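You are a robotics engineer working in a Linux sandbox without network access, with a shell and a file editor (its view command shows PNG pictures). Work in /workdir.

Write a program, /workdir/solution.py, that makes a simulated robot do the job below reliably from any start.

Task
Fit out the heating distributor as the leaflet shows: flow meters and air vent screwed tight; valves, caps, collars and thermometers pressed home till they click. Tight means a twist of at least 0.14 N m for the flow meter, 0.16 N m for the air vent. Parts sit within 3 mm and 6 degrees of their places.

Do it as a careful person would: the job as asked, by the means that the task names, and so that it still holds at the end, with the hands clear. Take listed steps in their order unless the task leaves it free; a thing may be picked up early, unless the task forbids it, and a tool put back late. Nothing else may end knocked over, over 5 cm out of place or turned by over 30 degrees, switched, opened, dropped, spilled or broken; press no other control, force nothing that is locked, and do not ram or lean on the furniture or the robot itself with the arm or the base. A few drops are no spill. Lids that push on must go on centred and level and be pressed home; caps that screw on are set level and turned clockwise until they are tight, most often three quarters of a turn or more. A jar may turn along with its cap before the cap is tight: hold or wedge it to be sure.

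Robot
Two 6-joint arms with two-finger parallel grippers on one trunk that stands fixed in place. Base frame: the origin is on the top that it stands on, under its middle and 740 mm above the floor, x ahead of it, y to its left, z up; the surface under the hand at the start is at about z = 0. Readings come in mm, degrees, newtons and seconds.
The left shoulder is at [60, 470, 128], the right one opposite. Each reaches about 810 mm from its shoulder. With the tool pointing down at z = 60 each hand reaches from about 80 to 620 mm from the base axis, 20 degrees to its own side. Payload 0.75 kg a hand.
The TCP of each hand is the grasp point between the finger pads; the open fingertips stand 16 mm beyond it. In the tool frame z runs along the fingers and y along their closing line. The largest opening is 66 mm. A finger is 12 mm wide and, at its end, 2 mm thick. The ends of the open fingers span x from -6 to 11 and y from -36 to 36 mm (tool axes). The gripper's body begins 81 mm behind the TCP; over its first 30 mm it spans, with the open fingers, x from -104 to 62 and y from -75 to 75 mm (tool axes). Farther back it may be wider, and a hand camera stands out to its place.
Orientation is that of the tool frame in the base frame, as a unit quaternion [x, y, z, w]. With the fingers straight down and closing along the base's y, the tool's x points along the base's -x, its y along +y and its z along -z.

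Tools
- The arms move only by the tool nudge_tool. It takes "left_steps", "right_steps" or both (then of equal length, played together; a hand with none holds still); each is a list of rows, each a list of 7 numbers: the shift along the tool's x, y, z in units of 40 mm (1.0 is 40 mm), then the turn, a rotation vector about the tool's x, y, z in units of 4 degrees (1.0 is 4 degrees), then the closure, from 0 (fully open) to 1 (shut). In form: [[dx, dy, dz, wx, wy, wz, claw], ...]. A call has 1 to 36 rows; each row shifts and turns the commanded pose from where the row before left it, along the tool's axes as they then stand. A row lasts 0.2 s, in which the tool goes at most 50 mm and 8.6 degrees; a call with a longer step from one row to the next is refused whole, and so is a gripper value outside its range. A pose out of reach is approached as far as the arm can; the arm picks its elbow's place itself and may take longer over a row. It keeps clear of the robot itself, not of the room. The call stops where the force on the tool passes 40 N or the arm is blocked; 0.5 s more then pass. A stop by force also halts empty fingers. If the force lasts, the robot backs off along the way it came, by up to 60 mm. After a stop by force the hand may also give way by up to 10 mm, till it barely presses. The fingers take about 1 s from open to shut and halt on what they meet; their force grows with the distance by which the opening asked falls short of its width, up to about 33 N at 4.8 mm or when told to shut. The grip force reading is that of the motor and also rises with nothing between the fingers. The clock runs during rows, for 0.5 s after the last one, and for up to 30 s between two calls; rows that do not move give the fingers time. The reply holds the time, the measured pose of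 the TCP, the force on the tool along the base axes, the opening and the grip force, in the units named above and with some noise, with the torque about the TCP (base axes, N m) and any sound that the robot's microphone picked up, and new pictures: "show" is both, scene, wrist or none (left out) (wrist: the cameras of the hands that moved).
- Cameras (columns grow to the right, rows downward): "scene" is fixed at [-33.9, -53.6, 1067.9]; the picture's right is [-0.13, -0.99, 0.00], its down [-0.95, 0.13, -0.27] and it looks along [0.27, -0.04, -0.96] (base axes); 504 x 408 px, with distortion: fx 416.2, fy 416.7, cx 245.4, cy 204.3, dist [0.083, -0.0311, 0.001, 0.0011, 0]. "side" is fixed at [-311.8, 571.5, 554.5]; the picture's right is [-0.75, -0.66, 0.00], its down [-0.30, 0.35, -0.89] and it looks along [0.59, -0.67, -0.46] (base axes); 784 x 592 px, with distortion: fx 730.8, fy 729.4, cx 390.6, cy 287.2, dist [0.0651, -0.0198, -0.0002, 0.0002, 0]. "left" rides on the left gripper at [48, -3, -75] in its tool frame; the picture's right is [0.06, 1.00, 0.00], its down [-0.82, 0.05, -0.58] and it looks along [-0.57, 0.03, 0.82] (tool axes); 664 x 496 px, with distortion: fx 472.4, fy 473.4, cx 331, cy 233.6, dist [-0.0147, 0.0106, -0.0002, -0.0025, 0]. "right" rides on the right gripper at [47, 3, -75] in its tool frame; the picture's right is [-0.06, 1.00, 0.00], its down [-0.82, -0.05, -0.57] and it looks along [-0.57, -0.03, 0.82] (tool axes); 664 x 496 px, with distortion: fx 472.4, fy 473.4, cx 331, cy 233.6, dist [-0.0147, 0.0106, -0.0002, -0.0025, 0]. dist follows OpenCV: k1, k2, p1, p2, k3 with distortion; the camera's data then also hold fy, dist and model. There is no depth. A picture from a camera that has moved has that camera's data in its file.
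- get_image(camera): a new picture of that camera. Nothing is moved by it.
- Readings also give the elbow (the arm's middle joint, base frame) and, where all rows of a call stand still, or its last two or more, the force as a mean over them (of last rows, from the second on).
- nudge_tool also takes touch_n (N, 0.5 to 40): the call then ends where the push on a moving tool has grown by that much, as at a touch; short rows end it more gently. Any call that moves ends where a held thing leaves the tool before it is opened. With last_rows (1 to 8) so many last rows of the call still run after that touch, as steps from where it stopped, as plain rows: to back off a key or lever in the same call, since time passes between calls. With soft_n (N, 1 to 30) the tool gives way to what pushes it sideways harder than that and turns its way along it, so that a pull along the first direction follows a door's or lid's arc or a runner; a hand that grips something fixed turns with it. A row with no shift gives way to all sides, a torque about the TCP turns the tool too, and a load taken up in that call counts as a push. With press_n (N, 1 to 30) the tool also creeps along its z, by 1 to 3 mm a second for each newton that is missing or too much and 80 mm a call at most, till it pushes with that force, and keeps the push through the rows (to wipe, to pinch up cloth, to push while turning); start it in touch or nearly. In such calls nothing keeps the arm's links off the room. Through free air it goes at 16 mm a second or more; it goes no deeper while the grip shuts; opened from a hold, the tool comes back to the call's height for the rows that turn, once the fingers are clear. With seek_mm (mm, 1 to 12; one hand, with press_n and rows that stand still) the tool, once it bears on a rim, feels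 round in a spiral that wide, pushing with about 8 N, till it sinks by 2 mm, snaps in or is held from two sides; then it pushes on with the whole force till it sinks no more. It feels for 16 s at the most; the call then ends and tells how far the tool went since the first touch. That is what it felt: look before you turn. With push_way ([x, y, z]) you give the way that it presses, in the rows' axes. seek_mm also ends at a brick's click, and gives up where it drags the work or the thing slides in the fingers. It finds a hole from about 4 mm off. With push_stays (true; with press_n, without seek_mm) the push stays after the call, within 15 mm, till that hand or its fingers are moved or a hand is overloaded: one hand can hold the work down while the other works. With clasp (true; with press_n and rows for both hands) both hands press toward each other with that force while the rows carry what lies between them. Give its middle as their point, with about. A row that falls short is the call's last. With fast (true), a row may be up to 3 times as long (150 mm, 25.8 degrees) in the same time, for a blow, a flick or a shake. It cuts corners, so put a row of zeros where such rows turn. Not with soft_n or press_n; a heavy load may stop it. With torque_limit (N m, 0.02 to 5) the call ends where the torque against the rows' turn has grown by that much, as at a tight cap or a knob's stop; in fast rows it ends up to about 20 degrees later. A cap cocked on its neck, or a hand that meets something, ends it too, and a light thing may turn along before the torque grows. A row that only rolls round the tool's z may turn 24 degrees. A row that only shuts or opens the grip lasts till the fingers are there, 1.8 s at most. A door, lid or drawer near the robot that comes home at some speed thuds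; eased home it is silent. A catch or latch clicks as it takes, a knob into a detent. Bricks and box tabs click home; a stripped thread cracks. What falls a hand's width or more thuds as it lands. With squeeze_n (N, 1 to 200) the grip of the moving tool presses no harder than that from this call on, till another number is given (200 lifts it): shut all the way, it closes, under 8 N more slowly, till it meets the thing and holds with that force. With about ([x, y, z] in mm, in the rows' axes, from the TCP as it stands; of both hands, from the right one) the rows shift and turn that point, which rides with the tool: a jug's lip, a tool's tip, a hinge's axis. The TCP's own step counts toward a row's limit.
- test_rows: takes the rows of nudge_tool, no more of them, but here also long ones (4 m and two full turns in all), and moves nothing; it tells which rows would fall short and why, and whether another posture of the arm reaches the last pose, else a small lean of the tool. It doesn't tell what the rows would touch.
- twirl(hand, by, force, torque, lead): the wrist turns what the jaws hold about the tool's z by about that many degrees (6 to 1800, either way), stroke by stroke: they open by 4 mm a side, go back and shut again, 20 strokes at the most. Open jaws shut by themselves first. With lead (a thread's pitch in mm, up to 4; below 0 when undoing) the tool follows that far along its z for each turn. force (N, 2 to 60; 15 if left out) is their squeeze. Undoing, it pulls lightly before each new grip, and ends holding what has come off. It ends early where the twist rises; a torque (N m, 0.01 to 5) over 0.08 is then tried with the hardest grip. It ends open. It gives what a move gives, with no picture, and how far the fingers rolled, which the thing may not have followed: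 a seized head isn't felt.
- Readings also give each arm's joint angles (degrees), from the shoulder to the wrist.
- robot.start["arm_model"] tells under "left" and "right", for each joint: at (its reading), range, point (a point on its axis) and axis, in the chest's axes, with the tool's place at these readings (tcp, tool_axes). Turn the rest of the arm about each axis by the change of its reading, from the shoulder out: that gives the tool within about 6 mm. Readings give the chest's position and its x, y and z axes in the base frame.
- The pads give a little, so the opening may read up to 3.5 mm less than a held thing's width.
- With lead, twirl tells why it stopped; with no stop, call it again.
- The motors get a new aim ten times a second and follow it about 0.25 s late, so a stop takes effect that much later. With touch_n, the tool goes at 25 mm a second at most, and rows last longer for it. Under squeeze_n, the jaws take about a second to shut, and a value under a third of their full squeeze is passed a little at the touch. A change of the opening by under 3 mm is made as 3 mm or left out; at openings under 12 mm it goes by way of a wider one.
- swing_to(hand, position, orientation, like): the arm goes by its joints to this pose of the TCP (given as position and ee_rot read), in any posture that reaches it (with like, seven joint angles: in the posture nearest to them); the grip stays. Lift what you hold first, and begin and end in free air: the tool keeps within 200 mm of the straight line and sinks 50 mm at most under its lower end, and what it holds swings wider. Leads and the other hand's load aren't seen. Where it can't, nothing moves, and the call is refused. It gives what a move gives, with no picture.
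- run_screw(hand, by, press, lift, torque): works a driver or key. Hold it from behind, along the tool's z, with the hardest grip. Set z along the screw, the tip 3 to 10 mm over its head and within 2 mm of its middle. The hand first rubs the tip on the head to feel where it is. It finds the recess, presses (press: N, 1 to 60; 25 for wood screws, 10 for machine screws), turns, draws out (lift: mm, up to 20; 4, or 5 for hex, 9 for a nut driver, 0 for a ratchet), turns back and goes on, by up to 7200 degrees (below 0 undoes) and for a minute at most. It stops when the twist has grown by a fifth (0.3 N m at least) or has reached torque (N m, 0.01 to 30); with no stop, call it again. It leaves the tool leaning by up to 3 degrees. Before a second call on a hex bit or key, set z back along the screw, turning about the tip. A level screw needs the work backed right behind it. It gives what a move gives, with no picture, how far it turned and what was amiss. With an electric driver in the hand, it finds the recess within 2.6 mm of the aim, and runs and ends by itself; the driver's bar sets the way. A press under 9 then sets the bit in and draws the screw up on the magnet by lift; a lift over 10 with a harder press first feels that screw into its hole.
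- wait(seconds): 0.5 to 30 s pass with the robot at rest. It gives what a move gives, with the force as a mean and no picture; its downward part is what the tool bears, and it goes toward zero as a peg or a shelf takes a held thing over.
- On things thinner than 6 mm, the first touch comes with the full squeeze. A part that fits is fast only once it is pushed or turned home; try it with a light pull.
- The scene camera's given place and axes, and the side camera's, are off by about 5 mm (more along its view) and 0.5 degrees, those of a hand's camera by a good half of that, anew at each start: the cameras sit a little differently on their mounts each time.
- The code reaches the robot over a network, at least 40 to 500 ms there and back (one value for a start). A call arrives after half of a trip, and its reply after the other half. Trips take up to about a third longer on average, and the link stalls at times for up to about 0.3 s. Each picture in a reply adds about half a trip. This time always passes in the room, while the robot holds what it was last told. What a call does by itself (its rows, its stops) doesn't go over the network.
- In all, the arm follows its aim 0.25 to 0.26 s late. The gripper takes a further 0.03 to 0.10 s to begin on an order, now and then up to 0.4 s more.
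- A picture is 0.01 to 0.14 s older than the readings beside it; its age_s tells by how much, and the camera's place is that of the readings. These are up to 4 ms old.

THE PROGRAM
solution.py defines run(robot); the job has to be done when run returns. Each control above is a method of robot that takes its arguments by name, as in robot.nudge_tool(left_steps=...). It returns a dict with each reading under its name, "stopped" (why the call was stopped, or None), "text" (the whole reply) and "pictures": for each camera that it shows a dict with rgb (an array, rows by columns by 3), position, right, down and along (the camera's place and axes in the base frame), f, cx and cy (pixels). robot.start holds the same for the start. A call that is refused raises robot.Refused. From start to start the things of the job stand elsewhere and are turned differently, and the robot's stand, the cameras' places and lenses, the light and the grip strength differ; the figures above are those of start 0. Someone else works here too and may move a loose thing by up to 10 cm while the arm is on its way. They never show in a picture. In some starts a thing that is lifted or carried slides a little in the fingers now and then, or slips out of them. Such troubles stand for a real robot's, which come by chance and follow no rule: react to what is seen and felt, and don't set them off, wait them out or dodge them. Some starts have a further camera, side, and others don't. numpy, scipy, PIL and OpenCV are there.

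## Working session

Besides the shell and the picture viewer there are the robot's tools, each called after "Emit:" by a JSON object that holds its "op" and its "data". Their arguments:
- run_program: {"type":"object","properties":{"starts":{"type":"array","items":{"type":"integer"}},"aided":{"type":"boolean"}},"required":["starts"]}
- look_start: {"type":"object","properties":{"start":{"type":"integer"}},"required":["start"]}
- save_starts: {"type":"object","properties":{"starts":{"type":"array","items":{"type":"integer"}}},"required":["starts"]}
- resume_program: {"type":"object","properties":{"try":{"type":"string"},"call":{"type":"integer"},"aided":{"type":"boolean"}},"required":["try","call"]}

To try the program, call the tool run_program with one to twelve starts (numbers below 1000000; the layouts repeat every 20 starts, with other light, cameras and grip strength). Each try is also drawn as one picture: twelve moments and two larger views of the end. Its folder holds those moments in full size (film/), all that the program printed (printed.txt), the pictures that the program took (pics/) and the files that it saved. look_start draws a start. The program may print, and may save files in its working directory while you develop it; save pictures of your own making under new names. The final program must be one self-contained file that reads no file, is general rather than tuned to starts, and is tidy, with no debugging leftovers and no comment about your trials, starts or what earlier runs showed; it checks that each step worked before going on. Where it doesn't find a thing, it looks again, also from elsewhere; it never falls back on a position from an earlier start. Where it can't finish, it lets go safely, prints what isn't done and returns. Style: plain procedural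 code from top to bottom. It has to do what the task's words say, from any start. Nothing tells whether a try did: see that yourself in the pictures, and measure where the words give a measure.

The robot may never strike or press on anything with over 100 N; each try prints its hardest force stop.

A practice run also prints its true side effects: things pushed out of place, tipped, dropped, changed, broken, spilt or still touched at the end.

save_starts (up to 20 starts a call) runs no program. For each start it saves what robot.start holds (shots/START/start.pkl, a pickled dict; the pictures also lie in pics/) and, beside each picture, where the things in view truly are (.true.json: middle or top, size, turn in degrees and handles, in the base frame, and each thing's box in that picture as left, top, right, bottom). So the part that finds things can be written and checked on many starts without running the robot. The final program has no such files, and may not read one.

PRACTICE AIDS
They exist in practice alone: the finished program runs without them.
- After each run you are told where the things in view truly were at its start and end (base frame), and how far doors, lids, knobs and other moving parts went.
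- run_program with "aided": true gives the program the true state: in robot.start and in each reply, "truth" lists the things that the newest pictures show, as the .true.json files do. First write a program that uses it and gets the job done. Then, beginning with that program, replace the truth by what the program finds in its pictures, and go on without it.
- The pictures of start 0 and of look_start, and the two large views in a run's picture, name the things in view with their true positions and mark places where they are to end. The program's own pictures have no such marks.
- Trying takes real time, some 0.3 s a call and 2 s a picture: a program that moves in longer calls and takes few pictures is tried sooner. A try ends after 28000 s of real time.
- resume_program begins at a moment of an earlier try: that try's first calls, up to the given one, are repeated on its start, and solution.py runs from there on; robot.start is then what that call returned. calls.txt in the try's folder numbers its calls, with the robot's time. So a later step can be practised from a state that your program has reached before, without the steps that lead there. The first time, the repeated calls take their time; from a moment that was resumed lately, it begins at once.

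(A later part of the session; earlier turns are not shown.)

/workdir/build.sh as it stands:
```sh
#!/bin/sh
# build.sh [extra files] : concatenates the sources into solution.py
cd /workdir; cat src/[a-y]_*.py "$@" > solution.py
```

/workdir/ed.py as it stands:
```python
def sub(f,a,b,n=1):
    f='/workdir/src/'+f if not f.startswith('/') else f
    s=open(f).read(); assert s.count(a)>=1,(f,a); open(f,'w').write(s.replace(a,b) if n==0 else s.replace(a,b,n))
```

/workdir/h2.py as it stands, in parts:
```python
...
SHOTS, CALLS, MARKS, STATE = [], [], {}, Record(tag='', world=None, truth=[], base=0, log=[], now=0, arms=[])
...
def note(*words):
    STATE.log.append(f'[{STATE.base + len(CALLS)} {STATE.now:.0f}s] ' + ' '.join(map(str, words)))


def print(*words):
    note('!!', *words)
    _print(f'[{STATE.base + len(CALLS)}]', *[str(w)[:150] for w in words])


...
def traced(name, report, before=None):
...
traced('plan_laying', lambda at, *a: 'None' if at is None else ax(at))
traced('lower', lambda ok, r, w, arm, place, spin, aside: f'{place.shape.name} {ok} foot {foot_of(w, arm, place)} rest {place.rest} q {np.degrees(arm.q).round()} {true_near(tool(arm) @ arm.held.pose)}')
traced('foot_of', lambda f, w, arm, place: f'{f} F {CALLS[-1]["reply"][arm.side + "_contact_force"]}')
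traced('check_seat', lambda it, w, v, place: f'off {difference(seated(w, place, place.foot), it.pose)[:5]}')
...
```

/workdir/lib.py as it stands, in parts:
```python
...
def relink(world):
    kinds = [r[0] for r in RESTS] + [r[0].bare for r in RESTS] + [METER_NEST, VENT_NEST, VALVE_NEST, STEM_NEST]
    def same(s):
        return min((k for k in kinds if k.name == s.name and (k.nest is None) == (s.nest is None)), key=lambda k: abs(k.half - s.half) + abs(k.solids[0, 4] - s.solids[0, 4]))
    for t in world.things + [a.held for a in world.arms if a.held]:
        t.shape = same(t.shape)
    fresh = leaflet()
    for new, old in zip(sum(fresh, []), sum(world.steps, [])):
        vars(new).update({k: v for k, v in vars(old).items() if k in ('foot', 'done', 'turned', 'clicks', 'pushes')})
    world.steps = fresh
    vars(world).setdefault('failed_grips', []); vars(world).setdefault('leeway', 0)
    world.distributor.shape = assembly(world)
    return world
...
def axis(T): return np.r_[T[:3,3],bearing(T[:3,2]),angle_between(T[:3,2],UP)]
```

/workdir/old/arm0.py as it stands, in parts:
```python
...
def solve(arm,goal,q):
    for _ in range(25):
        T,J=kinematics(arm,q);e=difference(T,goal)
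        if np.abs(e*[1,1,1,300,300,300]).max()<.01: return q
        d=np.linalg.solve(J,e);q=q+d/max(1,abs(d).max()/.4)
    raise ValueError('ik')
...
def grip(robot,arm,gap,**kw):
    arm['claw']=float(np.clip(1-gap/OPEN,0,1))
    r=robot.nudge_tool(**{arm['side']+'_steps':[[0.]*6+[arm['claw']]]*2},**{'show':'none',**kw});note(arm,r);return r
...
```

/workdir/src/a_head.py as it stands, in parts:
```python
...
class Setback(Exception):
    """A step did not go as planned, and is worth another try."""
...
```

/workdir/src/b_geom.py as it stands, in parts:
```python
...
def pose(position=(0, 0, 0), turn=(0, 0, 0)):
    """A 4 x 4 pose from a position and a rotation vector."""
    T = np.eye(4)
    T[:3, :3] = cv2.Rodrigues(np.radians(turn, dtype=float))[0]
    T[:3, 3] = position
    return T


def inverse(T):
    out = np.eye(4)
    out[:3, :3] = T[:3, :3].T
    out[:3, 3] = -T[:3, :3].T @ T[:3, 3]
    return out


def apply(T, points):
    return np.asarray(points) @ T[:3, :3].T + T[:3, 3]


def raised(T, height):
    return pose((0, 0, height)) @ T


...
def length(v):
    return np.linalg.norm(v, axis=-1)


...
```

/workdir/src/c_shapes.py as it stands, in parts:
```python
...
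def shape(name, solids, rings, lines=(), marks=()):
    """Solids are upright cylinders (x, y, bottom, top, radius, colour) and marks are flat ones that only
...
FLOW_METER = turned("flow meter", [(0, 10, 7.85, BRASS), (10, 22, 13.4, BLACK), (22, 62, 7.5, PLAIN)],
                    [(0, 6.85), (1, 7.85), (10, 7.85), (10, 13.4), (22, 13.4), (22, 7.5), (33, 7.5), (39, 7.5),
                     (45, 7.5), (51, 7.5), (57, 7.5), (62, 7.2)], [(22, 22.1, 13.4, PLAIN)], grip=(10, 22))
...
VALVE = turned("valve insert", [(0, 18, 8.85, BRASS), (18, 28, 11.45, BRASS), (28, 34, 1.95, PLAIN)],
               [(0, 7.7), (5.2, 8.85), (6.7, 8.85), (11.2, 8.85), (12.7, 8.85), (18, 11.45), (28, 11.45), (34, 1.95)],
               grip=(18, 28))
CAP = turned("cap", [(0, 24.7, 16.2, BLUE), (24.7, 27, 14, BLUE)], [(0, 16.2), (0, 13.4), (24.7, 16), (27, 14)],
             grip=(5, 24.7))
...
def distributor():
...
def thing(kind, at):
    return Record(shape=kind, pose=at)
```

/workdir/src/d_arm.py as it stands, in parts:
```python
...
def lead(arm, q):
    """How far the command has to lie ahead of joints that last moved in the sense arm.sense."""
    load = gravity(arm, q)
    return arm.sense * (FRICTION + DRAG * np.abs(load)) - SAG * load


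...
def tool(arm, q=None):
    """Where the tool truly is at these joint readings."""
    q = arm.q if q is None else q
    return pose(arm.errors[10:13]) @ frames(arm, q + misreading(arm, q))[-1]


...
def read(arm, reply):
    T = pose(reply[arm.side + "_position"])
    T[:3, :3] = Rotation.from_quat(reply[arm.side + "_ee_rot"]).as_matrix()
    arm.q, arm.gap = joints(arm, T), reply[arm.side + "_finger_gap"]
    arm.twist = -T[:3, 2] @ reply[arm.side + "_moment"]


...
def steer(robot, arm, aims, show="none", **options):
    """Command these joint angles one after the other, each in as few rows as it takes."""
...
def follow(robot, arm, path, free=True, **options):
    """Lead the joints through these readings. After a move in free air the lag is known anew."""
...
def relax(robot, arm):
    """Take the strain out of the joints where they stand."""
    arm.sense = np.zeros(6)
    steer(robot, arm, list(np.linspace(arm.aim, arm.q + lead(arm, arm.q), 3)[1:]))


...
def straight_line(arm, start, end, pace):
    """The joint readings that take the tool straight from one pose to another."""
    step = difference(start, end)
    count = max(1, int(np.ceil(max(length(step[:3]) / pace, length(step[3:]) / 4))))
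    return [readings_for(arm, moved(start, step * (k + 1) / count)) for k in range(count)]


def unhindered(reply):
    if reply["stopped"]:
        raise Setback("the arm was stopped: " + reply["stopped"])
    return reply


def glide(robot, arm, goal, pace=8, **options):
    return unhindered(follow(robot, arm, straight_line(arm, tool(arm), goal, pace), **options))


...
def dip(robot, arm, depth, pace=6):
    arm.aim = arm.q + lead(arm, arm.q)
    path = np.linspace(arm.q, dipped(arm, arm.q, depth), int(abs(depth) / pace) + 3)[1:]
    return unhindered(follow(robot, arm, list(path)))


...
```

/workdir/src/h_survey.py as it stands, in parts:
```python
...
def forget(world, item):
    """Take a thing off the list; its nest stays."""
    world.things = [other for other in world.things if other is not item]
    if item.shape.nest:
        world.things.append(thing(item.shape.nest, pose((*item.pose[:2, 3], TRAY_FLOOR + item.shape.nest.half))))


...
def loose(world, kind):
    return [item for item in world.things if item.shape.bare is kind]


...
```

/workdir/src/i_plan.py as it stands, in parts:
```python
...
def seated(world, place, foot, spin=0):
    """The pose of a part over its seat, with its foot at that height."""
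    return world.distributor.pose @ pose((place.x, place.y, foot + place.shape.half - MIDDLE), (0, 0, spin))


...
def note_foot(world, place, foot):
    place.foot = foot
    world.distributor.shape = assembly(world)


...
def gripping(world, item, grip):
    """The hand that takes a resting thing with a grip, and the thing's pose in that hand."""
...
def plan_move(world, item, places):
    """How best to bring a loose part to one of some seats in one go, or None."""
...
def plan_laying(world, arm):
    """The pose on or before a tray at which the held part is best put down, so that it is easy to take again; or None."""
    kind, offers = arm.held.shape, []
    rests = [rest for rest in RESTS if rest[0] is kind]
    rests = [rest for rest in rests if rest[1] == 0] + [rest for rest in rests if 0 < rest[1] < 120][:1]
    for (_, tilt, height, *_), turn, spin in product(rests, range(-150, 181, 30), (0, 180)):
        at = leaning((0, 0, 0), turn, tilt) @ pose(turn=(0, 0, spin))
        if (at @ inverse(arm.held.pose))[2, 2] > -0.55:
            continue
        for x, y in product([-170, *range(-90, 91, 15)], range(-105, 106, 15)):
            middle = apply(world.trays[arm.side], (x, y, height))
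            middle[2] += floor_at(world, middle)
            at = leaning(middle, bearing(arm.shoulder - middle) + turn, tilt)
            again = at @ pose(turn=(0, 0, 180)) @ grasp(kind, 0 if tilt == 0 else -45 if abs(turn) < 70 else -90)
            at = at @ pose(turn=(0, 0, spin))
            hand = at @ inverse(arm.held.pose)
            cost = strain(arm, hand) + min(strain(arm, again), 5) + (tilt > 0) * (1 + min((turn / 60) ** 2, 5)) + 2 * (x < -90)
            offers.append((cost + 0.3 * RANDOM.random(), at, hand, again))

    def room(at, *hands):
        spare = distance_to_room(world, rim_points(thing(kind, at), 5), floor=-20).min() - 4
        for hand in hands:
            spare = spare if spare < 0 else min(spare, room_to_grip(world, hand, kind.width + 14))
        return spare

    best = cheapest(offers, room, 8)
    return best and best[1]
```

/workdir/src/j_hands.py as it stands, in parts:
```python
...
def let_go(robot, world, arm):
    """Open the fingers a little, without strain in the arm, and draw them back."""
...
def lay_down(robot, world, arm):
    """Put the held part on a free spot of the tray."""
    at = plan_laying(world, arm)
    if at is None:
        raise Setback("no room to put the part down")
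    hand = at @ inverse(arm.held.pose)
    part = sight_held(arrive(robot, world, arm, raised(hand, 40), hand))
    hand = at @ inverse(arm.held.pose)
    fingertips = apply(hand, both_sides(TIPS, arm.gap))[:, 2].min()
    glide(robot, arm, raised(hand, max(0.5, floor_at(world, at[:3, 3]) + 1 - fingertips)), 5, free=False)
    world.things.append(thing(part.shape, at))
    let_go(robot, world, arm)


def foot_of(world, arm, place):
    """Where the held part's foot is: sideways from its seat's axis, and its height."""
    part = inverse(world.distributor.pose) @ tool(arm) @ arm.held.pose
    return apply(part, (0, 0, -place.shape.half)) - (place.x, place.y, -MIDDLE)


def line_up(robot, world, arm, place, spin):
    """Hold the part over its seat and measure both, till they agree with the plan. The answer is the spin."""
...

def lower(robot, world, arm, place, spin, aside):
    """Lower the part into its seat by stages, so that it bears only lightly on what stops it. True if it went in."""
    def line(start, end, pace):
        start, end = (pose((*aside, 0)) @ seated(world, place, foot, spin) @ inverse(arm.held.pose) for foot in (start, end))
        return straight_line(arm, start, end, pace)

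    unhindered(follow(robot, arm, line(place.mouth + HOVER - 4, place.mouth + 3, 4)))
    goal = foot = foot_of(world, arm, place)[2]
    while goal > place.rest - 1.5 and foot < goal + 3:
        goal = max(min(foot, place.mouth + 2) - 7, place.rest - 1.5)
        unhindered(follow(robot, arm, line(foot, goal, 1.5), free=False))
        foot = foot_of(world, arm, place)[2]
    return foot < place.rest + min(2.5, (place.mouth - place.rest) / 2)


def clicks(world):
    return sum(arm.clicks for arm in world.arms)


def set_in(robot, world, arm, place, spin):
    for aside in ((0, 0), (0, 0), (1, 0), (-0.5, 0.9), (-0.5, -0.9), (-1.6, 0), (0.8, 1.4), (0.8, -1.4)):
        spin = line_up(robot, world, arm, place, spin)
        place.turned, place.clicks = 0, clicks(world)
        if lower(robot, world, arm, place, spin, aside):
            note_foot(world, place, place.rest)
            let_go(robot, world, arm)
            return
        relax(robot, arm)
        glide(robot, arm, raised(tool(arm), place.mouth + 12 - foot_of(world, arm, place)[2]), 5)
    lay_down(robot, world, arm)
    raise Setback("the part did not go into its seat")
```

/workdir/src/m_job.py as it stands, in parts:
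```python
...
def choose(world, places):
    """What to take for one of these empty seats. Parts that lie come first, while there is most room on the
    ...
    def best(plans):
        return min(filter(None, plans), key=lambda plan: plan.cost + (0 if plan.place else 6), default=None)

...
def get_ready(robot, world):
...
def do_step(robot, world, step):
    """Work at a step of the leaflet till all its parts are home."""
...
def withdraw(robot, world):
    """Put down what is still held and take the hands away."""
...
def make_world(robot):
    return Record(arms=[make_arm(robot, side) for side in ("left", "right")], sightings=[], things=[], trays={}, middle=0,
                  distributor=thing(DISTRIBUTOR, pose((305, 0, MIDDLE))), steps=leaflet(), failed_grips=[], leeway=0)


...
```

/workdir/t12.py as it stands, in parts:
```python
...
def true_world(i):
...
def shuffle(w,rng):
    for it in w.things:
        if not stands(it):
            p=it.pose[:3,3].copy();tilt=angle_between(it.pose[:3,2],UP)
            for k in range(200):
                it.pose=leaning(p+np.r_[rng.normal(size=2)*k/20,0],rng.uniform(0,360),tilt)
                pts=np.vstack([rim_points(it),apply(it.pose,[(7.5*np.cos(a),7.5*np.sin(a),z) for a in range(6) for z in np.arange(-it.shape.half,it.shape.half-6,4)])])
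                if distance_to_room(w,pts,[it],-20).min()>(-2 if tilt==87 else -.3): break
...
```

View /workdir/start0/pics/000_side.png

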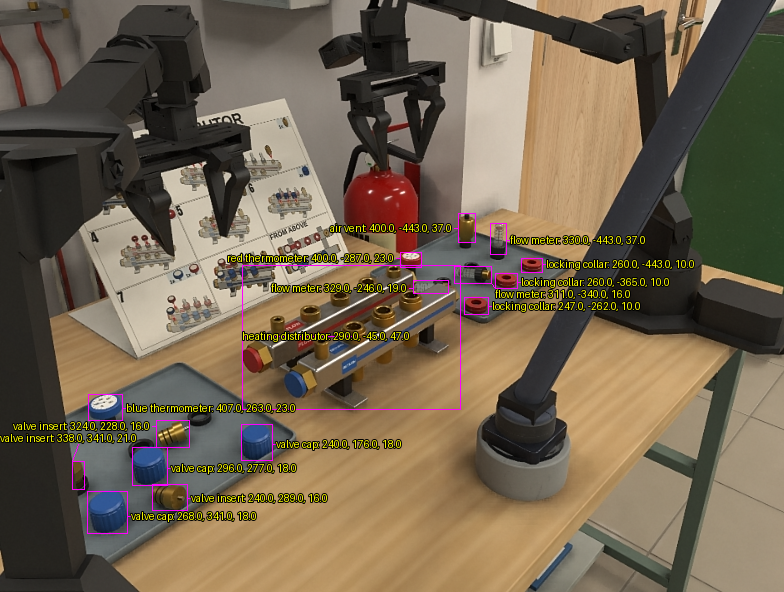

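```bash
cd /workdir && awk '/^\[/{n=substr($1,2)+0} n>=419' runs/018_start5/trace.txt | grep -v "sight_fingers\|sight_distributor\|calibrate misfit" | sed 's/  */ /g' | cut -c1-200 | head -110
```

```text
[419 1052s] ## mark 419 valve insert
[419 1052s] choose valve insert [358.5 253.3 12.3 -68.3 81.3] cost 3.7 left {'lean': -55, 'spin': 180, 'station': None, 'lift': 0, 'width': np.float64(22.9), 'gap': np.float64(36.9)} -> (56, 60)
[421 1063s] refit valve insert [356.8 254.8 13.5 -68.5 81.2] q 0.51 c 0.83 true valve i [364.0, 253.0, 15.0] 81
[425 1070s] take gap 22.0 held [-4.2 0.0 13.5 0.1 124.8]
[426 1078s] refit valve insert [272.9 52.9 138.2 -20.6 0.7] q 0.49 c 0.73 true valve i [278.0, 52.0, 137.0] 0
[426 1078s] sight_held [-3.1 0.2 11.2 -1.1 125.1]
[426 1078s] refit distributor [316.7 -5.6 0.3] q 0.54 c 0.80 
[427 1081s] foot_of [-1.5 -0.4 94.1] F [2.4, -0.2, 5.4]
[428 1083s] foot_of [0.4 0.2 89.1] F [-1.0, 4.9, 11.5]
[428 1083s] foot_of [0.4 0.2 89.1] F [-1.0, 4.9, 11.5]
[428 1083s] lower valve insert False foot [0.4 0.2 89.1] rest 74 q [-43.0 29.0 95.0 -66.0 58.0 -67.0] true valve i [282.0, 50.0, 105.0] 1
[428 1083s] relax from [273.8 44.6 105.4] F [-1.0, 4.9, 11.5]
[429 1084s] foot_of [0.4 0.3 89.2] F [-4.1, -0.9, -1.7]
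[431 1088s] refit valve insert [274.1 50.5 133.6 -42.6 1.1] q 0.49 c 0.68 true valve i [280.0, 49.0, 132.0] 0
[431 1088s] sight_held [-3.0 0.4 11.0 -2.2 125.2]
[431 1088s] refit distributor [316.6 -5.5 0.4] q 0.54 c 0.92 
[432 1090s] foot_of [-0.4 0.4 96.9] F [2.2, -1.2, 5.6]
[433 1093s] foot_of [-0.4 -1.2 90.5] F [0.5, 5.3, 12.1]
[433 1093s] foot_of [-0.4 -1.2 90.5] F [0.5, 5.3, 12.1]
[433 1093s] lower valve insert False foot [-0.4 -1.2 90.5] rest 74 q [-43.0 28.0 96.0 -67.0 57.0 -66.0] true valve i [282.0, 48.0, 106.0] 2
[433 1093s] relax from [273.2 43.1 106.5] F [0.5, 5.3, 12.1]
[434 1094s] foot_of [-0.3 -1.2 90.7] F [0.7, 3.1, 1.7]
[436 1098s] refit valve insert [272.3 50.4 132.0 -140.4 1.3] q 0.52 c 0.67 true valve i [278.0, 50.0, 131.0] 2
[436 1098s] sight_held [-3.1 0.2 11.1 -1.5 124.4]
[436 1098s] refit distributor [316.5 -5.7 0.4] q 0.54 c 0.89 
[437 1100s] foot_of [1.4 -0.4 98.2] F [1.7, -1.2, 5.1]
[438 1103s] foot_of [0.8 -0.6 90.0] F [1.3, 4.3, 11.0]
[438 1103s] foot_of [0.8 -0.6 90.0] F [1.3, 4.3, 11.0]
[438 1103s] lower valve insert False foot [0.8 -0.6 90.0] rest 74 q [-42.0 29.0 95.0 -67.0 58.0 -66.0] true valve i [283.0, 49.0, 106.0] 1
[438 1103s] relax from [274.1 43.7 106.3] F [1.3, 4.3, 11.0]
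[439 1104s] foot_of [0.9 -0.4 90.1] F [-9.3, 5.4, -3.3]
[441 1108s] refit valve insert [274.2 49.9 133.2 -127.3 0.6] q 0.52 c 0.65 true valve i [280.0, 49.0, 132.0] 1
[441 1108s] sight_held [-3.1 0.1 11.0 -0.9 123.9]
[441 1108s] refit distributor [316.3 -5.4 0.4] q 0.54 c 0.80 
[442 1110s] foot_of [-0.1 0.2 98.4] F [1.8, -1.5, 5.7]
[443 1113s] foot_of [0.2 1.0 84.7] F [0.8, -2.9, 5.6]
[444 1114s] foot_of [-0.5 0.3 76.3] F [2.4, -0.3, 4.7]
[445 1116s] foot_of [-0.5 0.0 75.9] F [1.4, 2.4, 9.3]
[445 1116s] foot_of [-0.5 0.0 75.9] F [1.4, 2.4, 9.3]
[445 1116s] lower valve insert True foot [-0.5 0.0 75.9] rest 74 q [-43.0 30.0 98.0 -71.0 56.0 -63.0] true valve i [281.0, 50.0, 92.0] 1
[445 1116s] relax from [272.7 44.4 92.2] F [1.4, 2.4, 9.3]
[448 1120s] ## mark 448 valve insert
[449 1128s] refit distributor [316.8 -4.7 0.3] q 0.47 c 0.83 
[449 1128s] refit valve insert [275.3 53.7 94.9 -70.1 4.0] q 0.38 c 0.67 true valve i [282.0, 50.0, 90.0] 0
[449 1128s] check_seat off [-1.2 2.6 3.9 3.8 1.2]
[451 1133s] come_down left err [1.2 2.1 4.7 -0.2 -0.3 -0.1] q [-63.0 35.0 65.0 0.0 77.0 -4.0]
[452 1134s] push 5 -> tip [276.9 54.1 101.3] tilt 0.3 F [-5.1, 12.3, 8.2]
[453 1136s] push 9 -> tip [276.7 53.9 101.1] tilt 0.3 F [-0.2, 3.8, 14.8]
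[454 1137s] * snap 
[454 1137s] push 13 -> tip [276.7 53.5 100.2] tilt 0.3 F [6.3, -9.5, 21.9]
[454 1137s] relax from [278.9 49.6 100.2] F [6.3, -9.5, 21.9]
[456 1141s] ## mark 456 valve insert
[456 1141s] choose valve insert [358.3 202.2 10.6 -58.2 79.4] cost 4.8 left {'lean': 75, 'spin': 0, 'station': 7, 'lift': 0, 'width': np.float64(17.7), 'gap': np.float64(31.7)} -> None
[457 1146s] refit valve insert [356.7 204.2 12.4 -57.7 80.2] q 0.59 c 0.80 true valve i [363.0, 203.0, 15.0] 81
[460 1151s] take raised Setback('the fingers did not get the valve insert')
[460 1151s] advance raised Setback('the fingers did not get the valve insert')
[460 1151s] !! Setback: the fingers did not get the valve insert
[460 1151s] relax from [352.8 210.1 3.5] F [-3.3, 2.9, 3.0]
[466 1173s] survey_tray left [323.1 315.8 0.5]
 blue thermometer n [392.9 316.3 22.7 -29.9 0.8] q0.66 c0.82
 cap [235.3 288.4 17.6 105.2 1.1] q0.52 c0.96
 cap [272.7 221.3 14.9 76.9 0.3] q0.56 c0.91
 cap [253.0 394.6 16.5 150.2 1.1] q0.56 c0.67
 nest [323.3 238.2 7.1 84.1 0.6] q0.48 c0.88
 nest [321.8 393.3 12.1 -129.5 1.4] q0.31 c0.60
 nest [324.4 316.0 4.9 -164.2 0.3] q0.47 c0.82
 valve insert [357.3 202.5 12.0 -58.0 80.1] q0.58 c0.83
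[466 1173s] ## mark 466 valve insert
[466 1173s] choose valve insert [357.3 202.5 12.0 -58.0 80.1] cost 3.4 left {'lean': 75, 'spin': 0, 'station': 7, 'lift': 0, 'width': np.float64(17.7), 'gap': np.float64(31.7)} -> None
[467 1180s] refit valve insert [356.9 204.6 12.8 -57.3 79.8] q 0.58 c 0.86 true valve i [363.0, 203.0, 15.0] 81
[471 1188s] take gap 17.7 held [-7.2 0.0 9.6 179.7 105.1]
[471 1188s] plan_laying [367.7 361.2 16.0 130.5 81.0]
[473 1201s] refit valve insert [366.6 359.3 63.1 129.4 83.4] q 0.58 c 0.51 true valve i [374.0, 357.0, 65.0] 83
[473 1201s] sight_held [-7.0 -0.3 6.9 -179.0 102.9]
[474 1204s] relax from [371.7 356.2 6.9] F [-0.4, 0.3, 4.5]
[478 1215s] ## mark 478 valve insert
[478 1215s] choose valve insert [367.7 361.2 16.0 130.5 81.0] cost 1.5 left {'lean': 35, 'spin': 0, 'station': None, 'lift': 0, 'width': np.float64(22.9), 'gap': np.float64(36.9)} -> (-56, 290)
[479 1223s] refit valve insert [364.4 360.1 12.7 132.6 80.4] q 0.54 c 0.84 true valve i [373.0, 358.0, 16.0] 81
[483 1230s] take gap 22.0 held [10.2 0.0 19.5 179.8 144.9]
[485 1242s] refit valve insert [278.6 -57.7 130.2 -120.6 0.5] q 0.59 c 0.76 true valve i [283.0, -59.0, 129.0] 1
[485 1242s] sight_held [9.6 -0.1 18.4 179.7 145.5]
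[485 1242s] refit distributor [319.4 -5.1 -0.1] q 0.48 c 0.95 
[486 1245s] foot_of [1.5 -2.2 99.0] F [1.1, -1.9, 6.8]
[487 1248s] foot_of [0.1 -2.0 90.0] F [0.9, -2.7, 11.6]
[487 1248s] foot_of [0.1 -2.0 90.0] F [0.9, -2.7, 11.6]
[487 1248s] lower valve insert False foot [0.1 -2.0 90.0] rest 74 q [-67.0 34.0 73.0 -4.0 35.0 5.0] true valve i [284.0, -63.0, 106.0] 3
[487 1248s] relax from [281.8 -69.6 113.6] F [0.9, -2.7, 11.6]
[488 1249s] foot_of [0.1 -2.2 90.0] F [-3.9, 11.4, -5.4]
[490 1253s] refit valve insert [276.7 -61.3 133.9 -80.6 3.8] q 0.61 c 0.75 true valve i [281.0, -62.0, 133.0] 4
[490 1253s] sight_held [9.8 -0.0 17.9 -179.9 141.6]
[490 1253s] refit distributor [319.8 -5.3 -0.4] q 0.50 c 0.91 
[491 1255s] refit valve insert [279.1 -60.3 132.4 -54.8 0.3] q 0.61 c 0.76 true valve i [284.0, -61.0, 132.0] 1
[491 1255s] sight_held [9.8 -0.0 18.0 180.0 141.6]
[491 1255s] refit distributor [319.7 -5.5 -0.4] q 0.49 c 0.94 
[492 1258s] foot_of [1.1 -0.8 98.4] F [-0.2, -2.8, 6.0]
[493 1260s] foot_of [-1.3 -0.5 88.9] F [0.6, -2.4, 9.7]
[493 1260s] foot_of [-1.3 -0.5 88.9] F [0.6, -2.4, 9.7]
[493 1260s] lower valve insert False foot [-1.3 -0.5 88.9] rest 74 q [-66.0 33.0 78.0 -14.0 29.0 19.0] true valve i [283.0, -62.0, 105.0] 1
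[493 1260s] relax from [279.8 -68.4 112.8] F [0.6, -2.4, 9.7]
[494 1262s] foot_of [-1.4 -0.6 88.4] F [-0.3, 3.0, -2.7]
[496 1265s] refit valve insert [276.9 -59.5 132.1 -83.5 1.4] q 0.61 c 0.75 true valve i [282.0, -60.0, 131.0] 2
[496 1265s] sight_held [9.9 -0.0 17.8 -179.9 140.7]
[496 1265s] refit distributor [319.6 -5.4 -0.5] q 0.47 c 0.93 
[497 1268s] foot_of [1.6 -0.8 100.0] F [-0.4, -2.1, 6.0]
[498 1271s] foot_of [2.2 -2.8 90.4] F [3.6, -6.9, 12.6]
[498 1271s] foot_of [2.2 -2.8 90.4] F [3.6, -6.9, 12.6]
[498 1271s] lower valve insert False foot [2.2 -2.8 90.4] rest 74 q [-65.0 32.0 78.0 -17.0 27.0 22.0] true valve i [286.0, -64.0, 107.0] 0
[498 1271s] relax from [283.0 -70.3 114.4] F [3.6, -6.9, 12.6]
[499 1272s] foot_of [1.8 -3.3 90.8] F [2.8, -5.5, 1.0]
[501 1276s] refit valve insert [277.5 -58.6 130.9 -75.8 1.5] q 0.61 c 0.72 true valve i [282.0, -59.0, 130.0] 2
```

```bash
cd /workdir && export OMP_NUM_THREADS=1 && (timeout 500 python3 t12.py 0 1 2 3 4 5 6 7 8 9 > /tmp/a.txt 2>&1 & timeout 500 python3 t12.py 10 11 12 13 14 15 16 17 18 19 > /tmp/b.txt 2>&1; wait); cat /tmp/a.txt /tmp/b.txt | cut -c1-260
```

```text
0 23 RELAY flow  2.0 -105 st 46 lift 0 gap 14  | flow /L 2.6 r -45 | RELAY flow  3.1 90 st None lift 0 gap 14  | flow /L 3.0 r -45 | valve/L 3.7 l 55 | RELAY valve 0.4 90 st None lift 0 gap 14  | valve/L 1.9 l -35
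1 17 flow /L 4.2 r -60 | RELAY flow  5.0 105 st None lift 0 gap 14  | flow /L 2.5 r -45 | valve/L 4.3 l -65 | valve/L 7.1 l -60 | red t 5.6 r 45
2 15 flow /L 5.2 r 55 | RELAY flow  2.0 90 st 46 lift 0 gap 14  | flow /L 3.0 r -45 | valve/L 5.3 l -35 | RELAY valve 0.5 -75 st None lift 0 gap 14  | valve/L 1.4 l 35
3 11 flow /L 4.8 r -45 | flow /L 7.1 r -65 | valve/L 3.2 l -35 | valve/L 5.4 l -55
4 12 flow /L 6.0 r -60 | valve/L 4.3 l 60 | RELAY valve 0.0 90 st None lift 0 gap 14  | valve/L 2.4 l 45
5 37 RELAY flow  0.1 75 st None lift 0 gap 14  | RELAY flow  0.1 75 st None lift 0 gap 14  | RELAY flow  0.1 75 st None lift 0 gap 14  | RELAY flow  0.1 75 st None lift 0 gap 14  | RELAY flow  0.1 75 st None lift 0 gap 14  | RELAY flow  0.1 75 st None lift 0 g
6 23 RELAY flow  2.3 105 st 55 lift 0 gap 14  | RELAY flow  0.0 -105 st None lift 0 gap 14  | flow /L 5.2 r -55 | valve/L 6.9 l -65 | RELAY valve 7.9 75 st 7 lift 0 gap 14  | valve/L 2.4 l -40
7 12 flow /L 4.8 r -50 | RELAY flow  0.0 105 st None lift 0 gap 14  | flow /L 2.7 r -45 | valve/L 2.6 l -45 | valve/L 3.7 l -45
8 31 flow /L 4.9 r 55 | RELAY flow  3.8 105 st None lift 0 gap 14  | RELAY flow  0.0 -105 st None lift 0 gap 14  | RELAY flow  0.0 -105 st None lift 0 gap 14  | RELAY flow  0.0 -105 st None lift 0 gap 14  | RELAY flow  0.0 -105 st None lift 0 gap 14  | RELAY f
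9 18 RELAY flow  0.0 90 st None lift 0 gap 14  | flow /L 3.0 r -45 | flow /L 6.6 r -35 | valve/L 3.3 l 55 | RELAY valve 0.0 90 st None lift 0 gap 14  | valve/L 1.4 l 35
10 35 flow /L 6.3 r -55 | colla 4.5 r 30 | valve/L 4.5 l 65 | RELAY valve 0.0 90 st None lift 0 gap 14  | valve/L 2.4 l -40
11 17 RELAY flow  0.0 -90 st None lift 0 gap 14  | RELAY flow  0.0 -105 st None lift 0 gap 14  | flow /L 3.9 r -60
12 16 flow /L 6.2 r -65 | flow /L 6.4 r -50 | valve/L 2.5 l -50 | RELAY valve 6.5 105 st None lift 0 gap 7  | valve/L 2.1 l -35
13 29 RELAY flow  0.0 105 st None lift 0 gap 14  | flow /L 3.3 r -50 | RELAY flow  0.1 -90 st None lift 0 gap 14  | RELAY flow  0.0 -105 st None lift 0 gap 14  | RELAY flow  0.0 -105 st None lift 0 gap 14  | RELAY flow  0.0 -105 st None lift 0 gap 14  | RELAY 
14 33 RELAY flow  0.0 90 st None lift 0 gap 14  | RELAY flow  0.0 -105 st None lift 0 gap 14  | RELAY flow  0.0 -105 st None lift 0 gap 14  | RELAY flow  0.0 -105 st None lift 0 gap 14  | RELAY flow  0.0 -105 st None lift 0 gap 14  | RELAY flow  0.0 -105 st No
15 18 RELAY flow  0.7 105 st None lift 0 gap 14  | flow /L 3.9 r -60 | flow /L 9.7 r -60 | valve/L 3.4 l -60 | valve/L 5.5 l 50
16 19 RELAY flow  0.0 105 st None lift 0 gap 14  | flow /L 2.6 r -45 | RELAY flow  1.1 90 st None lift 0 gap 14  | flow /L 2.7 r -45 | valve/L 4.7 l 60 | RELAY valve 1.6 -90 st None lift 0 gap 7  | valve/L 1.4 l 35
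17 14 RELAY flow  1.0 -90 st None lift 0 gap 7  | flow /L 5.5 r -65 | valve/L 3.3 l -45 | valve/L 6.0 l -30
18 16 flow /L 6.8 r -50 | flow /L 3.3 r -45 | valve/L 3.4 l -60 | RELAY valve 0.0 90 st None lift 0 gap 14  | valve/L 1.4 l 35
19 13 flow /L 8.5 r -60 | valve/L 5.5 l -60 | RELAY valve 0.1 105 st None lift 0 gap 14  | valve/L 2.0 l 45 | red t 5.3 r 40
```

```bash
cd /workdir && export OMP_NUM_THREADS=1 && cat > t23.py <<'E'
from t12 import *
for i in map(int,sys.argv[1:]):
    w=true_world(i%20);shuffle(w,np.random.default_rng(i));step=w.steps[0]
    print(i,w.distributor.pose[:3,3])
    for n in range(5):
        empty=[p for p in step if p.foot is None]
        if not empty: break
        for it in loose(w,FLOW_METER):
            p=plan_move(w,it,empty);print('   ',axis(it.pose),p and (round(p.cost,1),p.grip.lean,p.place.y,p.spin))
        plan=choose(w,empty);kind=plan.item.shape.bare;in_hand=gripping(w,plan.item,plan.grip)[1];forget(w,plan.item)
        if plan.place: note_foot(w,plan.place,plan.place.home);print('set',plan.place.y)
        else:
            plan.arm.held=thing(kind,in_hand);at=plan_laying(w,plan.arm);plan.arm.held=None;w.things.append(thing(kind,at));print('laid',axis(at))
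E
python3 t23.py 5 8 13 14
```

```text
5 [320.00   0.00  85.00]
    [330.00 -237.00  37.00   0.00   0.00] (np.float64(0.3), 15, -56, 50)
    [373.00 -300.00  16.00 138.01  99.00] (np.float64(6.2), -65, 56, 190)
    [330.00 -393.00  37.00   0.00   0.00] (np.float64(0.3), 15, -56, 50)
laid [375.00 -315.00  16.00 116.19  99.00]
    [330.00 -237.00  37.00   0.00   0.00] (np.float64(0.3), 15, -56, 50)
    [330.00 -393.00  37.00   0.00   0.00] (np.float64(0.3), 15, -56, 50)
    [375.00 -315.00  16.00 116.19  99.00] None
laid [375.00 -315.00  16.00 116.19  99.00]
    [330.00 -237.00  37.00   0.00   0.00] (np.float64(0.3), 15, -56, 50)
    [330.00 -393.00  37.00   0.00   0.00] (np.float64(0.3), 15, -56, 50)
    [375.00 -315.00  16.00 116.19  99.00] None
laid [375.00 -315.00  16.00 116.19  99.00]
    [330.00 -237.00  37.00   0.00   0.00] (np.float64(0.3), 15, -56, 50)
    [330.00 -393.00  37.00   0.00   0.00] (np.float64(0.3), 15, -56, 50)
    [375.00 -315.00  16.00 116.19  99.00] None
laid [375.00 -315.00  16.00 116.19  99.00]
    [330.00 -237.00  37.00   0.00   0.00] (np.float64(0.3), 15, -56, 50)
    [330.00 -393.00  37.00   0.00   0.00] (np.float64(0.3), 15, -56, 50)
    [375.00 -315.00  16.00 116.19  99.00] None
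laid [375.00 -315.00  16.00 116.19  99.00]
8 [300.00  -2.00  85.00]
    [306.12 -209.47  16.00  27.87  99.00] None
    [330.00 -264.00  16.00 156.01  99.00] (np.float64(4.9), 55, 56, 10)
    [330.00 -393.00  37.00   0.00   0.00] (np.float64(0.3), 15, -56, 50)
set 56
    [306.12 -209.47  16.00  27.87  99.00] None
    [330.00 -393.00  37.00   0.00   0.00] (np.float64(0.3), 15, -56, 50)
laid [360.00 -285.00  16.00 -58.31  99.00]
    [330.00 -393.00  37.00   0.00   0.00] (np.float64(0.3), 15, -56, 50)
    [360.00 -285.00  16.00 -58.31  99.00] None
laid [360.00 -285.00  16.00 -58.31  99.00]
    [330.00 -393.00  37.00   0.00   0.00] (np.float64(0.3), 15, -56, 50)
    [360.00 -285.00  16.00 -58.31  99.00] None
laid [360.00 -285.00  16.00 -58.31  99.00]
    [330.00 -393.00  37.00   0.00   0.00] (np.float64(0.3), 15, -56, 50)
    [360.00 -285.00  16.00 -58.31  99.00] None
laid [360.00 -285.00  16.00 -58.31  99.00]
13 [315.00  55.00  85.00]
    [370.00 -248.00  16.00 -68.03  99.00] None
    [303.93 -233.06  16.00  42.13  99.00] (np.float64(6.1), 65, -56, 100)
    [330.00 -343.00  37.00   0.00   0.00] (np.float64(0.4), 20, -56, 60)
laid [300.00 -295.00  16.00 126.11  99.00]
    [370.00 -248.00  16.00 -68.03  99.00] None
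    [330.00 -343.00  37.00   0.00   0.00] (np.float64(0.4), 20, -56, 60)
    [300.00 -295.00  16.00 126.11  99.00] (np.float64(3.8), -55, 0, 190)
set 0
    [370.00 -248.00  16.00 -68.03  99.00] None
    [330.00 -343.00  37.00   0.00   0.00] (np.float64(0.4), 20, -56, 60)
laid [300.00 -295.00  16.00 126.11  99.00]
    [330.00 -343.00  37.00   0.00   0.00] (np.float64(0.4), 20, -56, 60)
    [300.00 -295.00  16.00 126.11  99.00] (np.float64(3.8), -55, -56, 190)
set -56
    [330.00 -343.00  37.00   0.00   0.00] (np.float64(2.0), 35, 56, 80)
set 56
14 [294.00  -9.00  85.00]
    [330.00 -237.00  37.00   0.00   0.00] (np.float64(0.2), 15, -56, 50)
    [306.96 -286.87  16.00  22.88  99.00] None
    [330.00 -393.00  37.00   0.00   0.00] (np.float64(0.2), 15, -56, 50)
laid [285.00 -345.00  16.00 -60.95  99.00]
    [330.00 -237.00  37.00   0.00   0.00] (np.float64(0.2), 15, -56, 50)
    [330.00 -393.00  37.00   0.00   0.00] (np.float64(0.2), 15, -56, 50)
    [285.00 -345.00  16.00 -60.95  99.00] (np.float64(6.6), -65, 56, 190)
laid [285.00 -360.00  16.00 -63.95  99.00]
    [330.00 -237.00  37.00   0.00   0.00] (np.float64(0.2), 15, -56, 50)
    [330.00 -393.00  37.00   0.00   0.00] (np.float64(0.2), 15, -56, 50)
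    [285.00 -360.00  16.00 -63.95  99.00] (np.float64(8.3), -65, 56, 190)
laid [285.00 -360.00  16.00 -63.95  99.00]
    [330.00 -237.00  37.00   0.00   0.00] (np.float64(0.2), 15, -56, 50)
    [330.00 -393.00  37.00   0.00   0.00] (np.float64(0.2), 15, -56, 50)
    [285.00 -360.00  16.00 -63.95  99.00] (np.float64(8.3), -65, 56, 190)
laid [285.00 -360.00  16.00 -63.95  99.00]
    [330.00 -237.00  37.00   0.00   0.00] (np.float64(0.2), 15, -56, 50)
    [330.00 -393.00  37.00   0.00   0.00] (np.float64(0.2), 15, -56, 50)
    [285.00 -360.00  16.00 -63.95  99.00] (np.float64(8.3), -65, 56, 190)
laid [300.00 -345.00  16.00 117.51  99.00]
```

```bash
cd /workdir && export OMP_NUM_THREADS=1 && python3 - <<'E'
from ed import sub
sub('i_plan.py',"(tilt > 0) * (1 + min((turn / 60) ** 2, 5)) + 2 * (x < -90)","(tilt > 0) * (1 + min((turn / 60) ** 2, 3) + 6 * (abs(turn) > 70)) + 2 * (x < -90)")
E
python3 t23.py 5 8 13 14 | grep -v "^    \[330"
```

```text
5 [320.00   0.00  85.00]
    [373.00 -300.00  16.00 138.01  99.00] (np.float64(6.2), -65, 56, 190)
laid [300.00 -345.00  16.00 147.49  99.00]
    [300.00 -345.00  16.00 147.49  99.00] (np.float64(3.2), -45, -56, 180)
set -56
set 0
set 56
8 [300.00  -2.00  85.00]
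    [306.12 -209.47  16.00  27.87  99.00] None
set 56
    [306.12 -209.47  16.00  27.87  99.00] None
laid [375.00 -300.00  16.00 148.39  99.00]
    [375.00 -300.00  16.00 148.39  99.00] (np.float64(2.9), -50, 0, 180)
set 0
set -56
13 [315.00  55.00  85.00]
    [370.00 -248.00  16.00 -68.03  99.00] None
    [303.93 -233.06  16.00  42.13  99.00] (np.float64(6.1), 65, -56, 100)
laid [285.00 -220.00  16.00 168.02  99.00]
    [370.00 -248.00  16.00 -68.03  99.00] None
    [285.00 -220.00  16.00 168.02  99.00] (np.float64(2.6), -45, -56, 190)
set -56
    [370.00 -248.00  16.00 -68.03  99.00] None
laid [285.00 -220.00  16.00 168.02  99.00]
    [285.00 -220.00  16.00 168.02  99.00] (np.float64(2.6), -45, 0, 190)
set 0
set 56
14 [294.00  -9.00  85.00]
    [306.96 -286.87  16.00  22.88  99.00] None
laid [270.00 -345.00  16.00 150.76  99.00]
    [270.00 -345.00  16.00 150.76  99.00] (np.float64(2.7), -45, -56, 180)
set -56
set 0
set 56
```

```bash
cd /workdir && grep -h " lower " runs/017*/trace.txt runs/018*/trace.txt | sed 's/  */ /g' | cut -d' ' -f4- | sort -s -k1,1 | cut -c1-150; grep -l seek_mm *.py old/* 2>/dev/null
```

```text
air vent True foot [-0.4 -0.4 78.3] rest 78.5 q [52.0 34.0 69.0 -5.0 90.0 -2.0] true air ven [330.0, -163.0, 109.0] 0
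air vent True foot [-0.2 0.5 79.3] rest 78.5 q [56.0 42.0 56.0 -7.0 86.0 -67.0] true air ven [350.0, -78.0, 109.0] 0
air vent True foot [0.1 -0.5 78.4] rest 78.5 q [52.0 41.0 57.0 -4.0 90.0 -27.0] true air ven [363.0, -117.0, 109.0] 0
collar True foot [-0.6 -0.2 91.3] rest 92 q [56.0 33.0 73.0 -4.0 73.0 3.0] true locking [330.0, -107.0, 98.0] 1
collar True foot [0.1 -0.1 91.3] rest 92 q [59.0 38.0 64.0 -3.0 71.0 -7.0] true locking [330.0, -51.0, 98.0] 1
collar True foot [-0.2 0.2 91.0] rest 92 q [62.0 41.0 59.0 -4.0 63.0 -1.0] true locking [329.0, 5.0, 98.0] 1
collar True foot [0.5 -0.1 92.7] rest 92 q [57.0 39.0 63.0 -1.0 64.0 -6.0] true locking [349.0, -22.0, 98.0] 1
collar True foot [-0.1 -0.2 91.2] rest 92 q [54.0 39.0 61.0 -0.0 72.0 6.0] true locking [362.0, -61.0, 97.0] 1
collar True foot [0.3 0.2 91.6] rest 92 q [56.0 42.0 59.0 3.0 62.0 -3.0] true locking [363.0, -5.0, 98.0] 1
collar True foot [0.8 0.8 91.9] rest 92 q [56.0 43.0 60.0 16.0 46.0 -30.0] true locking [362.0, 51.0, 98.0] 1
flow meter True foot [0.3 -0.4 78.2] rest 79.5 q [73.0 43.0 68.0 -44.0 88.0 -61.0] true flow me [329.0, -107.0, 111.0] 0
flow meter True foot [0.5 -0.5 78.5] rest 79.5 q [76.0 49.0 58.0 -47.0 87.0 -69.0] true flow me [329.0, -51.0, 111.0] 0
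flow meter True foot [0.0 0.3 78.5] rest 79.5 q [63.0 45.0 54.0 -4.0 69.0 0.0] true flow me [329.0, 5.0, 111.0] 0
flow meter True foot [0.2 -0.5 78.5] rest 79.5 q [74.0 51.0 54.0 -48.0 84.0 -80.0] true flow me [349.0, -22.0, 111.0] 0
flow meter True foot [0.5 0.1 77.7] rest 79.5 q [75.0 51.0 53.0 -49.0 71.0 -94.0] true flow me [349.0, 34.0, 111.0] 0
flow meter True foot [0.2 -0.2 80.0] rest 79.5 q [72.0 56.0 43.0 -36.0 63.0 60.0] true flow me [348.0, 90.0, 111.0] 0
flow meter True foot [0.4 -0.4 79.0] rest 79.5 q [79.0 55.0 58.0 -68.0 79.0 -63.0] true flow me [356.0, 3.0, 111.0] 0
flow meter True foot [0.2 -0.0 77.8] rest 79.5 q [73.0 40.0 73.0 -51.0 68.0 -70.0] true flow me [354.0, -53.0, 111.0] 0
flow meter True foot [0.2 -0.3 78.6] rest 79.5 q [72.0 50.0 56.0 -41.0 91.0 -59.0] true flow me [343.0, -66.0, 111.0] 0
flow meter True foot [0.3 -0.2 78.3] rest 79.5 q [75.0 50.0 55.0 -46.0 81.0 -70.0] true flow me [340.0, -13.0, 111.0] 0
flow meter True foot [0.4 -0.0 78.7] rest 79.5 q [57.0 42.0 58.0 -3.0 78.0 21.0] true flow me [343.0, -58.0, 111.0] 0
flow meter True foot [0.4 -0.0 78.7] rest 79.5 q [76.0 50.0 57.0 -48.0 77.0 -79.0] true flow me [338.0, -2.0, 111.0] 0
flow meter True foot [0.0 -0.4 80.5] rest 79.5 q [72.0 48.0 62.0 -47.0 83.0 -66.0] true flow me [359.0, -62.0, 112.0] 1
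flow meter True foot [0.5 0.1 79.5] rest 79.5 q [57.0 40.0 62.0 1.0 60.0 0.0] true flow me [360.0, -9.0, 111.0] 0
flow meter True foot [0.1 0.2 79.9] rest 79.5 q [57.0 46.0 54.0 12.0 55.0 -26.0] true flow me [363.0, 49.0, 111.0] 0
flow meter True foot [-0.1 0.0 80.5] rest 79.5 q [75.0 54.0 57.0 -57.0 93.0 -65.0] true flow me [359.0, -62.0, 114.0] 7
flow meter True foot [-0.0 -0.3 78.0] rest 79.5 q [71.0 47.0 61.0 -45.0 83.0 -71.0] true flow me [360.0, -62.0, 111.0] 0
flow meter True foot [0.4 0.7 79.3] rest 79.5 q [57.0 40.0 62.0 1.0 59.0 -4.0] true flow me [360.0, -8.0, 111.0] 0
valve insert False foot [0.4 0.2 89.1] rest 74 q [-43.0 29.0 95.0 -66.0 58.0 -67.0] true valve i [282.0, 50.0, 105.0] 1
valve insert False foot [-0.4 -1.2 90.5] rest 74 q [-43.0 28.0 96.0 -67.0 57.0 -66.0] true valve i [282.0, 48.0, 106.0] 2
valve insert False foot [0.8 -0.6 90.0] rest 74 q [-42.0 29.0 95.0 -67.0 58.0 -66.0] true valve i [283.0, 49.0, 106.0] 1
valve insert True foot [-0.5 0.0 75.9] rest 74 q [-43.0 30.0 98.0 -71.0 56.0 -63.0] true valve i [281.0, 50.0, 92.0] 1
valve insert False foot [0.1 -2.0 90.0] rest 74 q [-67.0 34.0 73.0 -4.0 35.0 5.0] true valve i [284.0, -63.0, 106.0] 3
valve insert False foot [-1.3 -0.5 88.9] rest 74 q [-66.0 33.0 78.0 -14.0 29.0 19.0] true valve i [283.0, -62.0, 105.0] 1
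valve insert False foot [2.2 -2.8 90.4] rest 74 q [-65.0 32.0 78.0 -17.0 27.0 22.0] true valve i [286.0, -64.0, 107.0] 0
valve insert True foot [-0.9 -0.5 73.4] rest 74 q [-65.0 33.0 81.0 -18.0 23.0 24.0] true valve i [283.0, -62.0, 90.0] 1
```

```bash
cd /workdir && export OMP_NUM_THREADS=1 && python3 - <<'E'
from ed import sub
s=open('src/j_hands.py').read()
a=s.index('def lower(');b=s.index('def clicks(')
s=s[:a]+'''def centre(robot, world, arm, place, aside):
    """Bring the held part's foot that far aside of its seat's axis. Only the waist and the elbow turn,
    and they creep up on the spot from one side."""
    for _ in range(7):
        foot = foot_of(world, arm, place)
        if length(aside - foot[:2]) < 0.25:
            break
        rates = np.transpose([foot_of(world, arm, place, arm.q + 1e-3 * np.eye(6)[joint]) - foot for joint in (0, 2)])
        change, before = np.zeros(6), lead(arm, arm.q)
        change[[0, 2]] = np.linalg.solve(1e3 * rates[:2], aside - foot[:2])
        change *= np.abs(change) > np.radians(0.02)
        arm.sense = np.where(change, np.sign(change), arm.sense)
        unhindered(steer(robot, arm, [arm.aim + change + 0.7 * (lead(arm, arm.q) - before)] * 2))


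def sink(robot, world, arm, place, height):
    """Lower the foot to a height, near the mouth in steps so short that it bears only lightly on a rim. True if it got there."""
    foot = foot_of(world, arm, place)[2]
    for _ in range(10):
        if foot < height + 0.8:
            return True
        step = max(foot - place.mouth - 4, 2)
        dip(robot, arm, step)
        before, foot = foot, foot_of(world, arm, place)[2]
        if before - foot < 0.7 and foot < place.mouth + 3:
            break
    return False


def enter(robot, world, arm, place, aside):
    """Try whether the foot goes into the mouth at this spot; if not, lift it again."""
    sink(robot, world, arm, place, place.mouth + 5)
    centre(robot, world, arm, place, aside)
    if sink(robot, world, arm, place, place.mouth - 3):
        return True
    dip(robot, arm, foot_of(world, arm, place)[2] - place.mouth - 11)
    return False


def lower(robot, world, arm, place):
    """Slide a part that has entered its seat straight down by stages, so that it bears only lightly on what stops it.
    True if it went all the way."""
    hand = tool(arm)
    start = goal = foot = foot_of(world, arm, place)[2]
    while goal > place.rest - 1.5 and foot < goal + 3:
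        goal = max(foot - 7, place.rest - 1.5)
        unhindered(follow(robot, arm, straight_line(arm, raised(hand, foot - start), raised(hand, goal - start), 1.5), free=False))
        foot = foot_of(world, arm, place)[2]
    return foot < place.rest + 3


'''+s[b:]
a=s.index('def set_in(')
s=s[:a]+'''def set_in(robot, world, arm, place, spin):
    """Feel for the seat's mouth on spots round where it was seen, and let the part go once it is down."""
    spots = [0.55 * np.sqrt(count) * np.array([np.cos(2.4 * count), np.sin(2.4 * count)]) for count in range(16)]
    for tries in (spots[:4], spots[:8], spots[:1] + spots[8:]):
        spin = line_up(robot, world, arm, place, spin)
        place.turned, place.clicks = 0, clicks(world)
        glide(robot, arm, seated(world, place, place.mouth + 8, spin) @ inverse(arm.held.pose), 4)
        if any(enter(robot, world, arm, place, aside) for aside in tries) and lower(robot, world, arm, place):
            note_foot(world, place, place.rest)
            let_go(robot, world, arm)
            return
        relax(robot, arm)
        glide(robot, arm, raised(tool(arm), place.mouth + 16 - foot_of(world, arm, place)[2]), 5)
    lay_down(robot, world, arm)
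    raise Setback("the part did not go into its seat")
'''
open('src/j_hands.py','w').write(s)
sub('j_hands.py','''def foot_of(world, arm, place):''','''def foot_of(world, arm, place, q=None):''')
sub('j_hands.py','''@ tool(arm) @ arm.held.pose
    return apply(part''','''@ tool(arm, q) @ arm.held.pose
    return apply(part''')
sub('j_hands.py','''    world.things.append(thing(part.shape, at))
''','''    world.things.append(thing(part.shape, at))
    world.lay_downs += 1
''')
sub('m_job.py',"plan.cost + (0 if plan.place else 6)","plan.cost + (0 if plan.place else 6 + 4 * world.lay_downs)")
sub('m_job.py',"failed_grips=[], leeway=0)","failed_grips=[], leeway=0, lay_downs=0)")
sub('j_hands.py','''            note_foot(world, place, place.rest)
            let_go''','''            note_foot(world, place, place.rest)
            world.lay_downs = 0
            let_go''')
for f in ('h2.py','lib.py'):
    s=open(f).read();s=s.replace("vars(world).setdefault('leeway', 0)","vars(world).setdefault('leeway', 0); vars(world).setdefault('lay_downs', 0)");open(f,'w').write(s)
s=open('h2.py').read()
s=s.replace("traced('lower', lambda ok, r, w, arm, place, spin, aside:","traced('lower', lambda ok, r, w, arm, place:")
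s=s.replace("traced('foot_of', lambda f, w, arm, place: f'{f} F {CALLS[-1][\"reply\"][arm.side + \"_contact_force\"]}')",
"""traced('foot_of', lambda f, w, arm, place, q=None: None if q is not None else f'{f} F {CALLS[-1]["reply"][arm.side + "_contact_force"]}')
traced('sink', lambda ok, r, w, arm, place, h: None if h > place.mouth else f'{place.shape.name} {ok} foot {foot_of(w, arm, place, arm.q).round(2).tolist()} Fz {CALLS[-1]["reply"][arm.side + "_contact_force"][2]}')""")
open('h2.py','w').write(s)
E
cat > x7.py <<'E'


def probing_set_in(robot, world, arm, place, spin):
    if place.shape is VALVE or place.shape.name.endswith('thermometer') or place.shape is CAP:
        for rep in range(2 if place.shape is VALVE else 1):
            spin = line_up(robot, world, arm, place, spin)
            glide(robot, arm, seated(world, place, place.mouth + 8, spin) @ inverse(arm.held.pose), 4)
            for aside in ((0, 0), (.8, 0), (0, .8), (-.8, 0), (0, -.8)) if place.shape is VALVE else ((1.2, 0), (-1.2, 0)):
                note('aside', aside)
                if enter(robot, world, arm, place, np.array(aside)):
                    dip(robot, arm, foot_of(world, arm, place)[2] - place.mouth - 11, 3)
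            glide(robot, arm, raised(tool(arm), 8), 5)
    _set_in(robot, world, arm, place, spin)


_set_in, set_in = set_in, probing_set_in


def experiment(robot):
    world = make_world(robot)
    get_ready(robot, world)
    for step in world.steps[3:]:
        try:
            do_step(robot, world, step)
        except Failure as f:
            print(f)
    withdraw(robot, world)
E
./build.sh h2.py x7.py && python3 -c "import solution"
```

```text
(no output)
```

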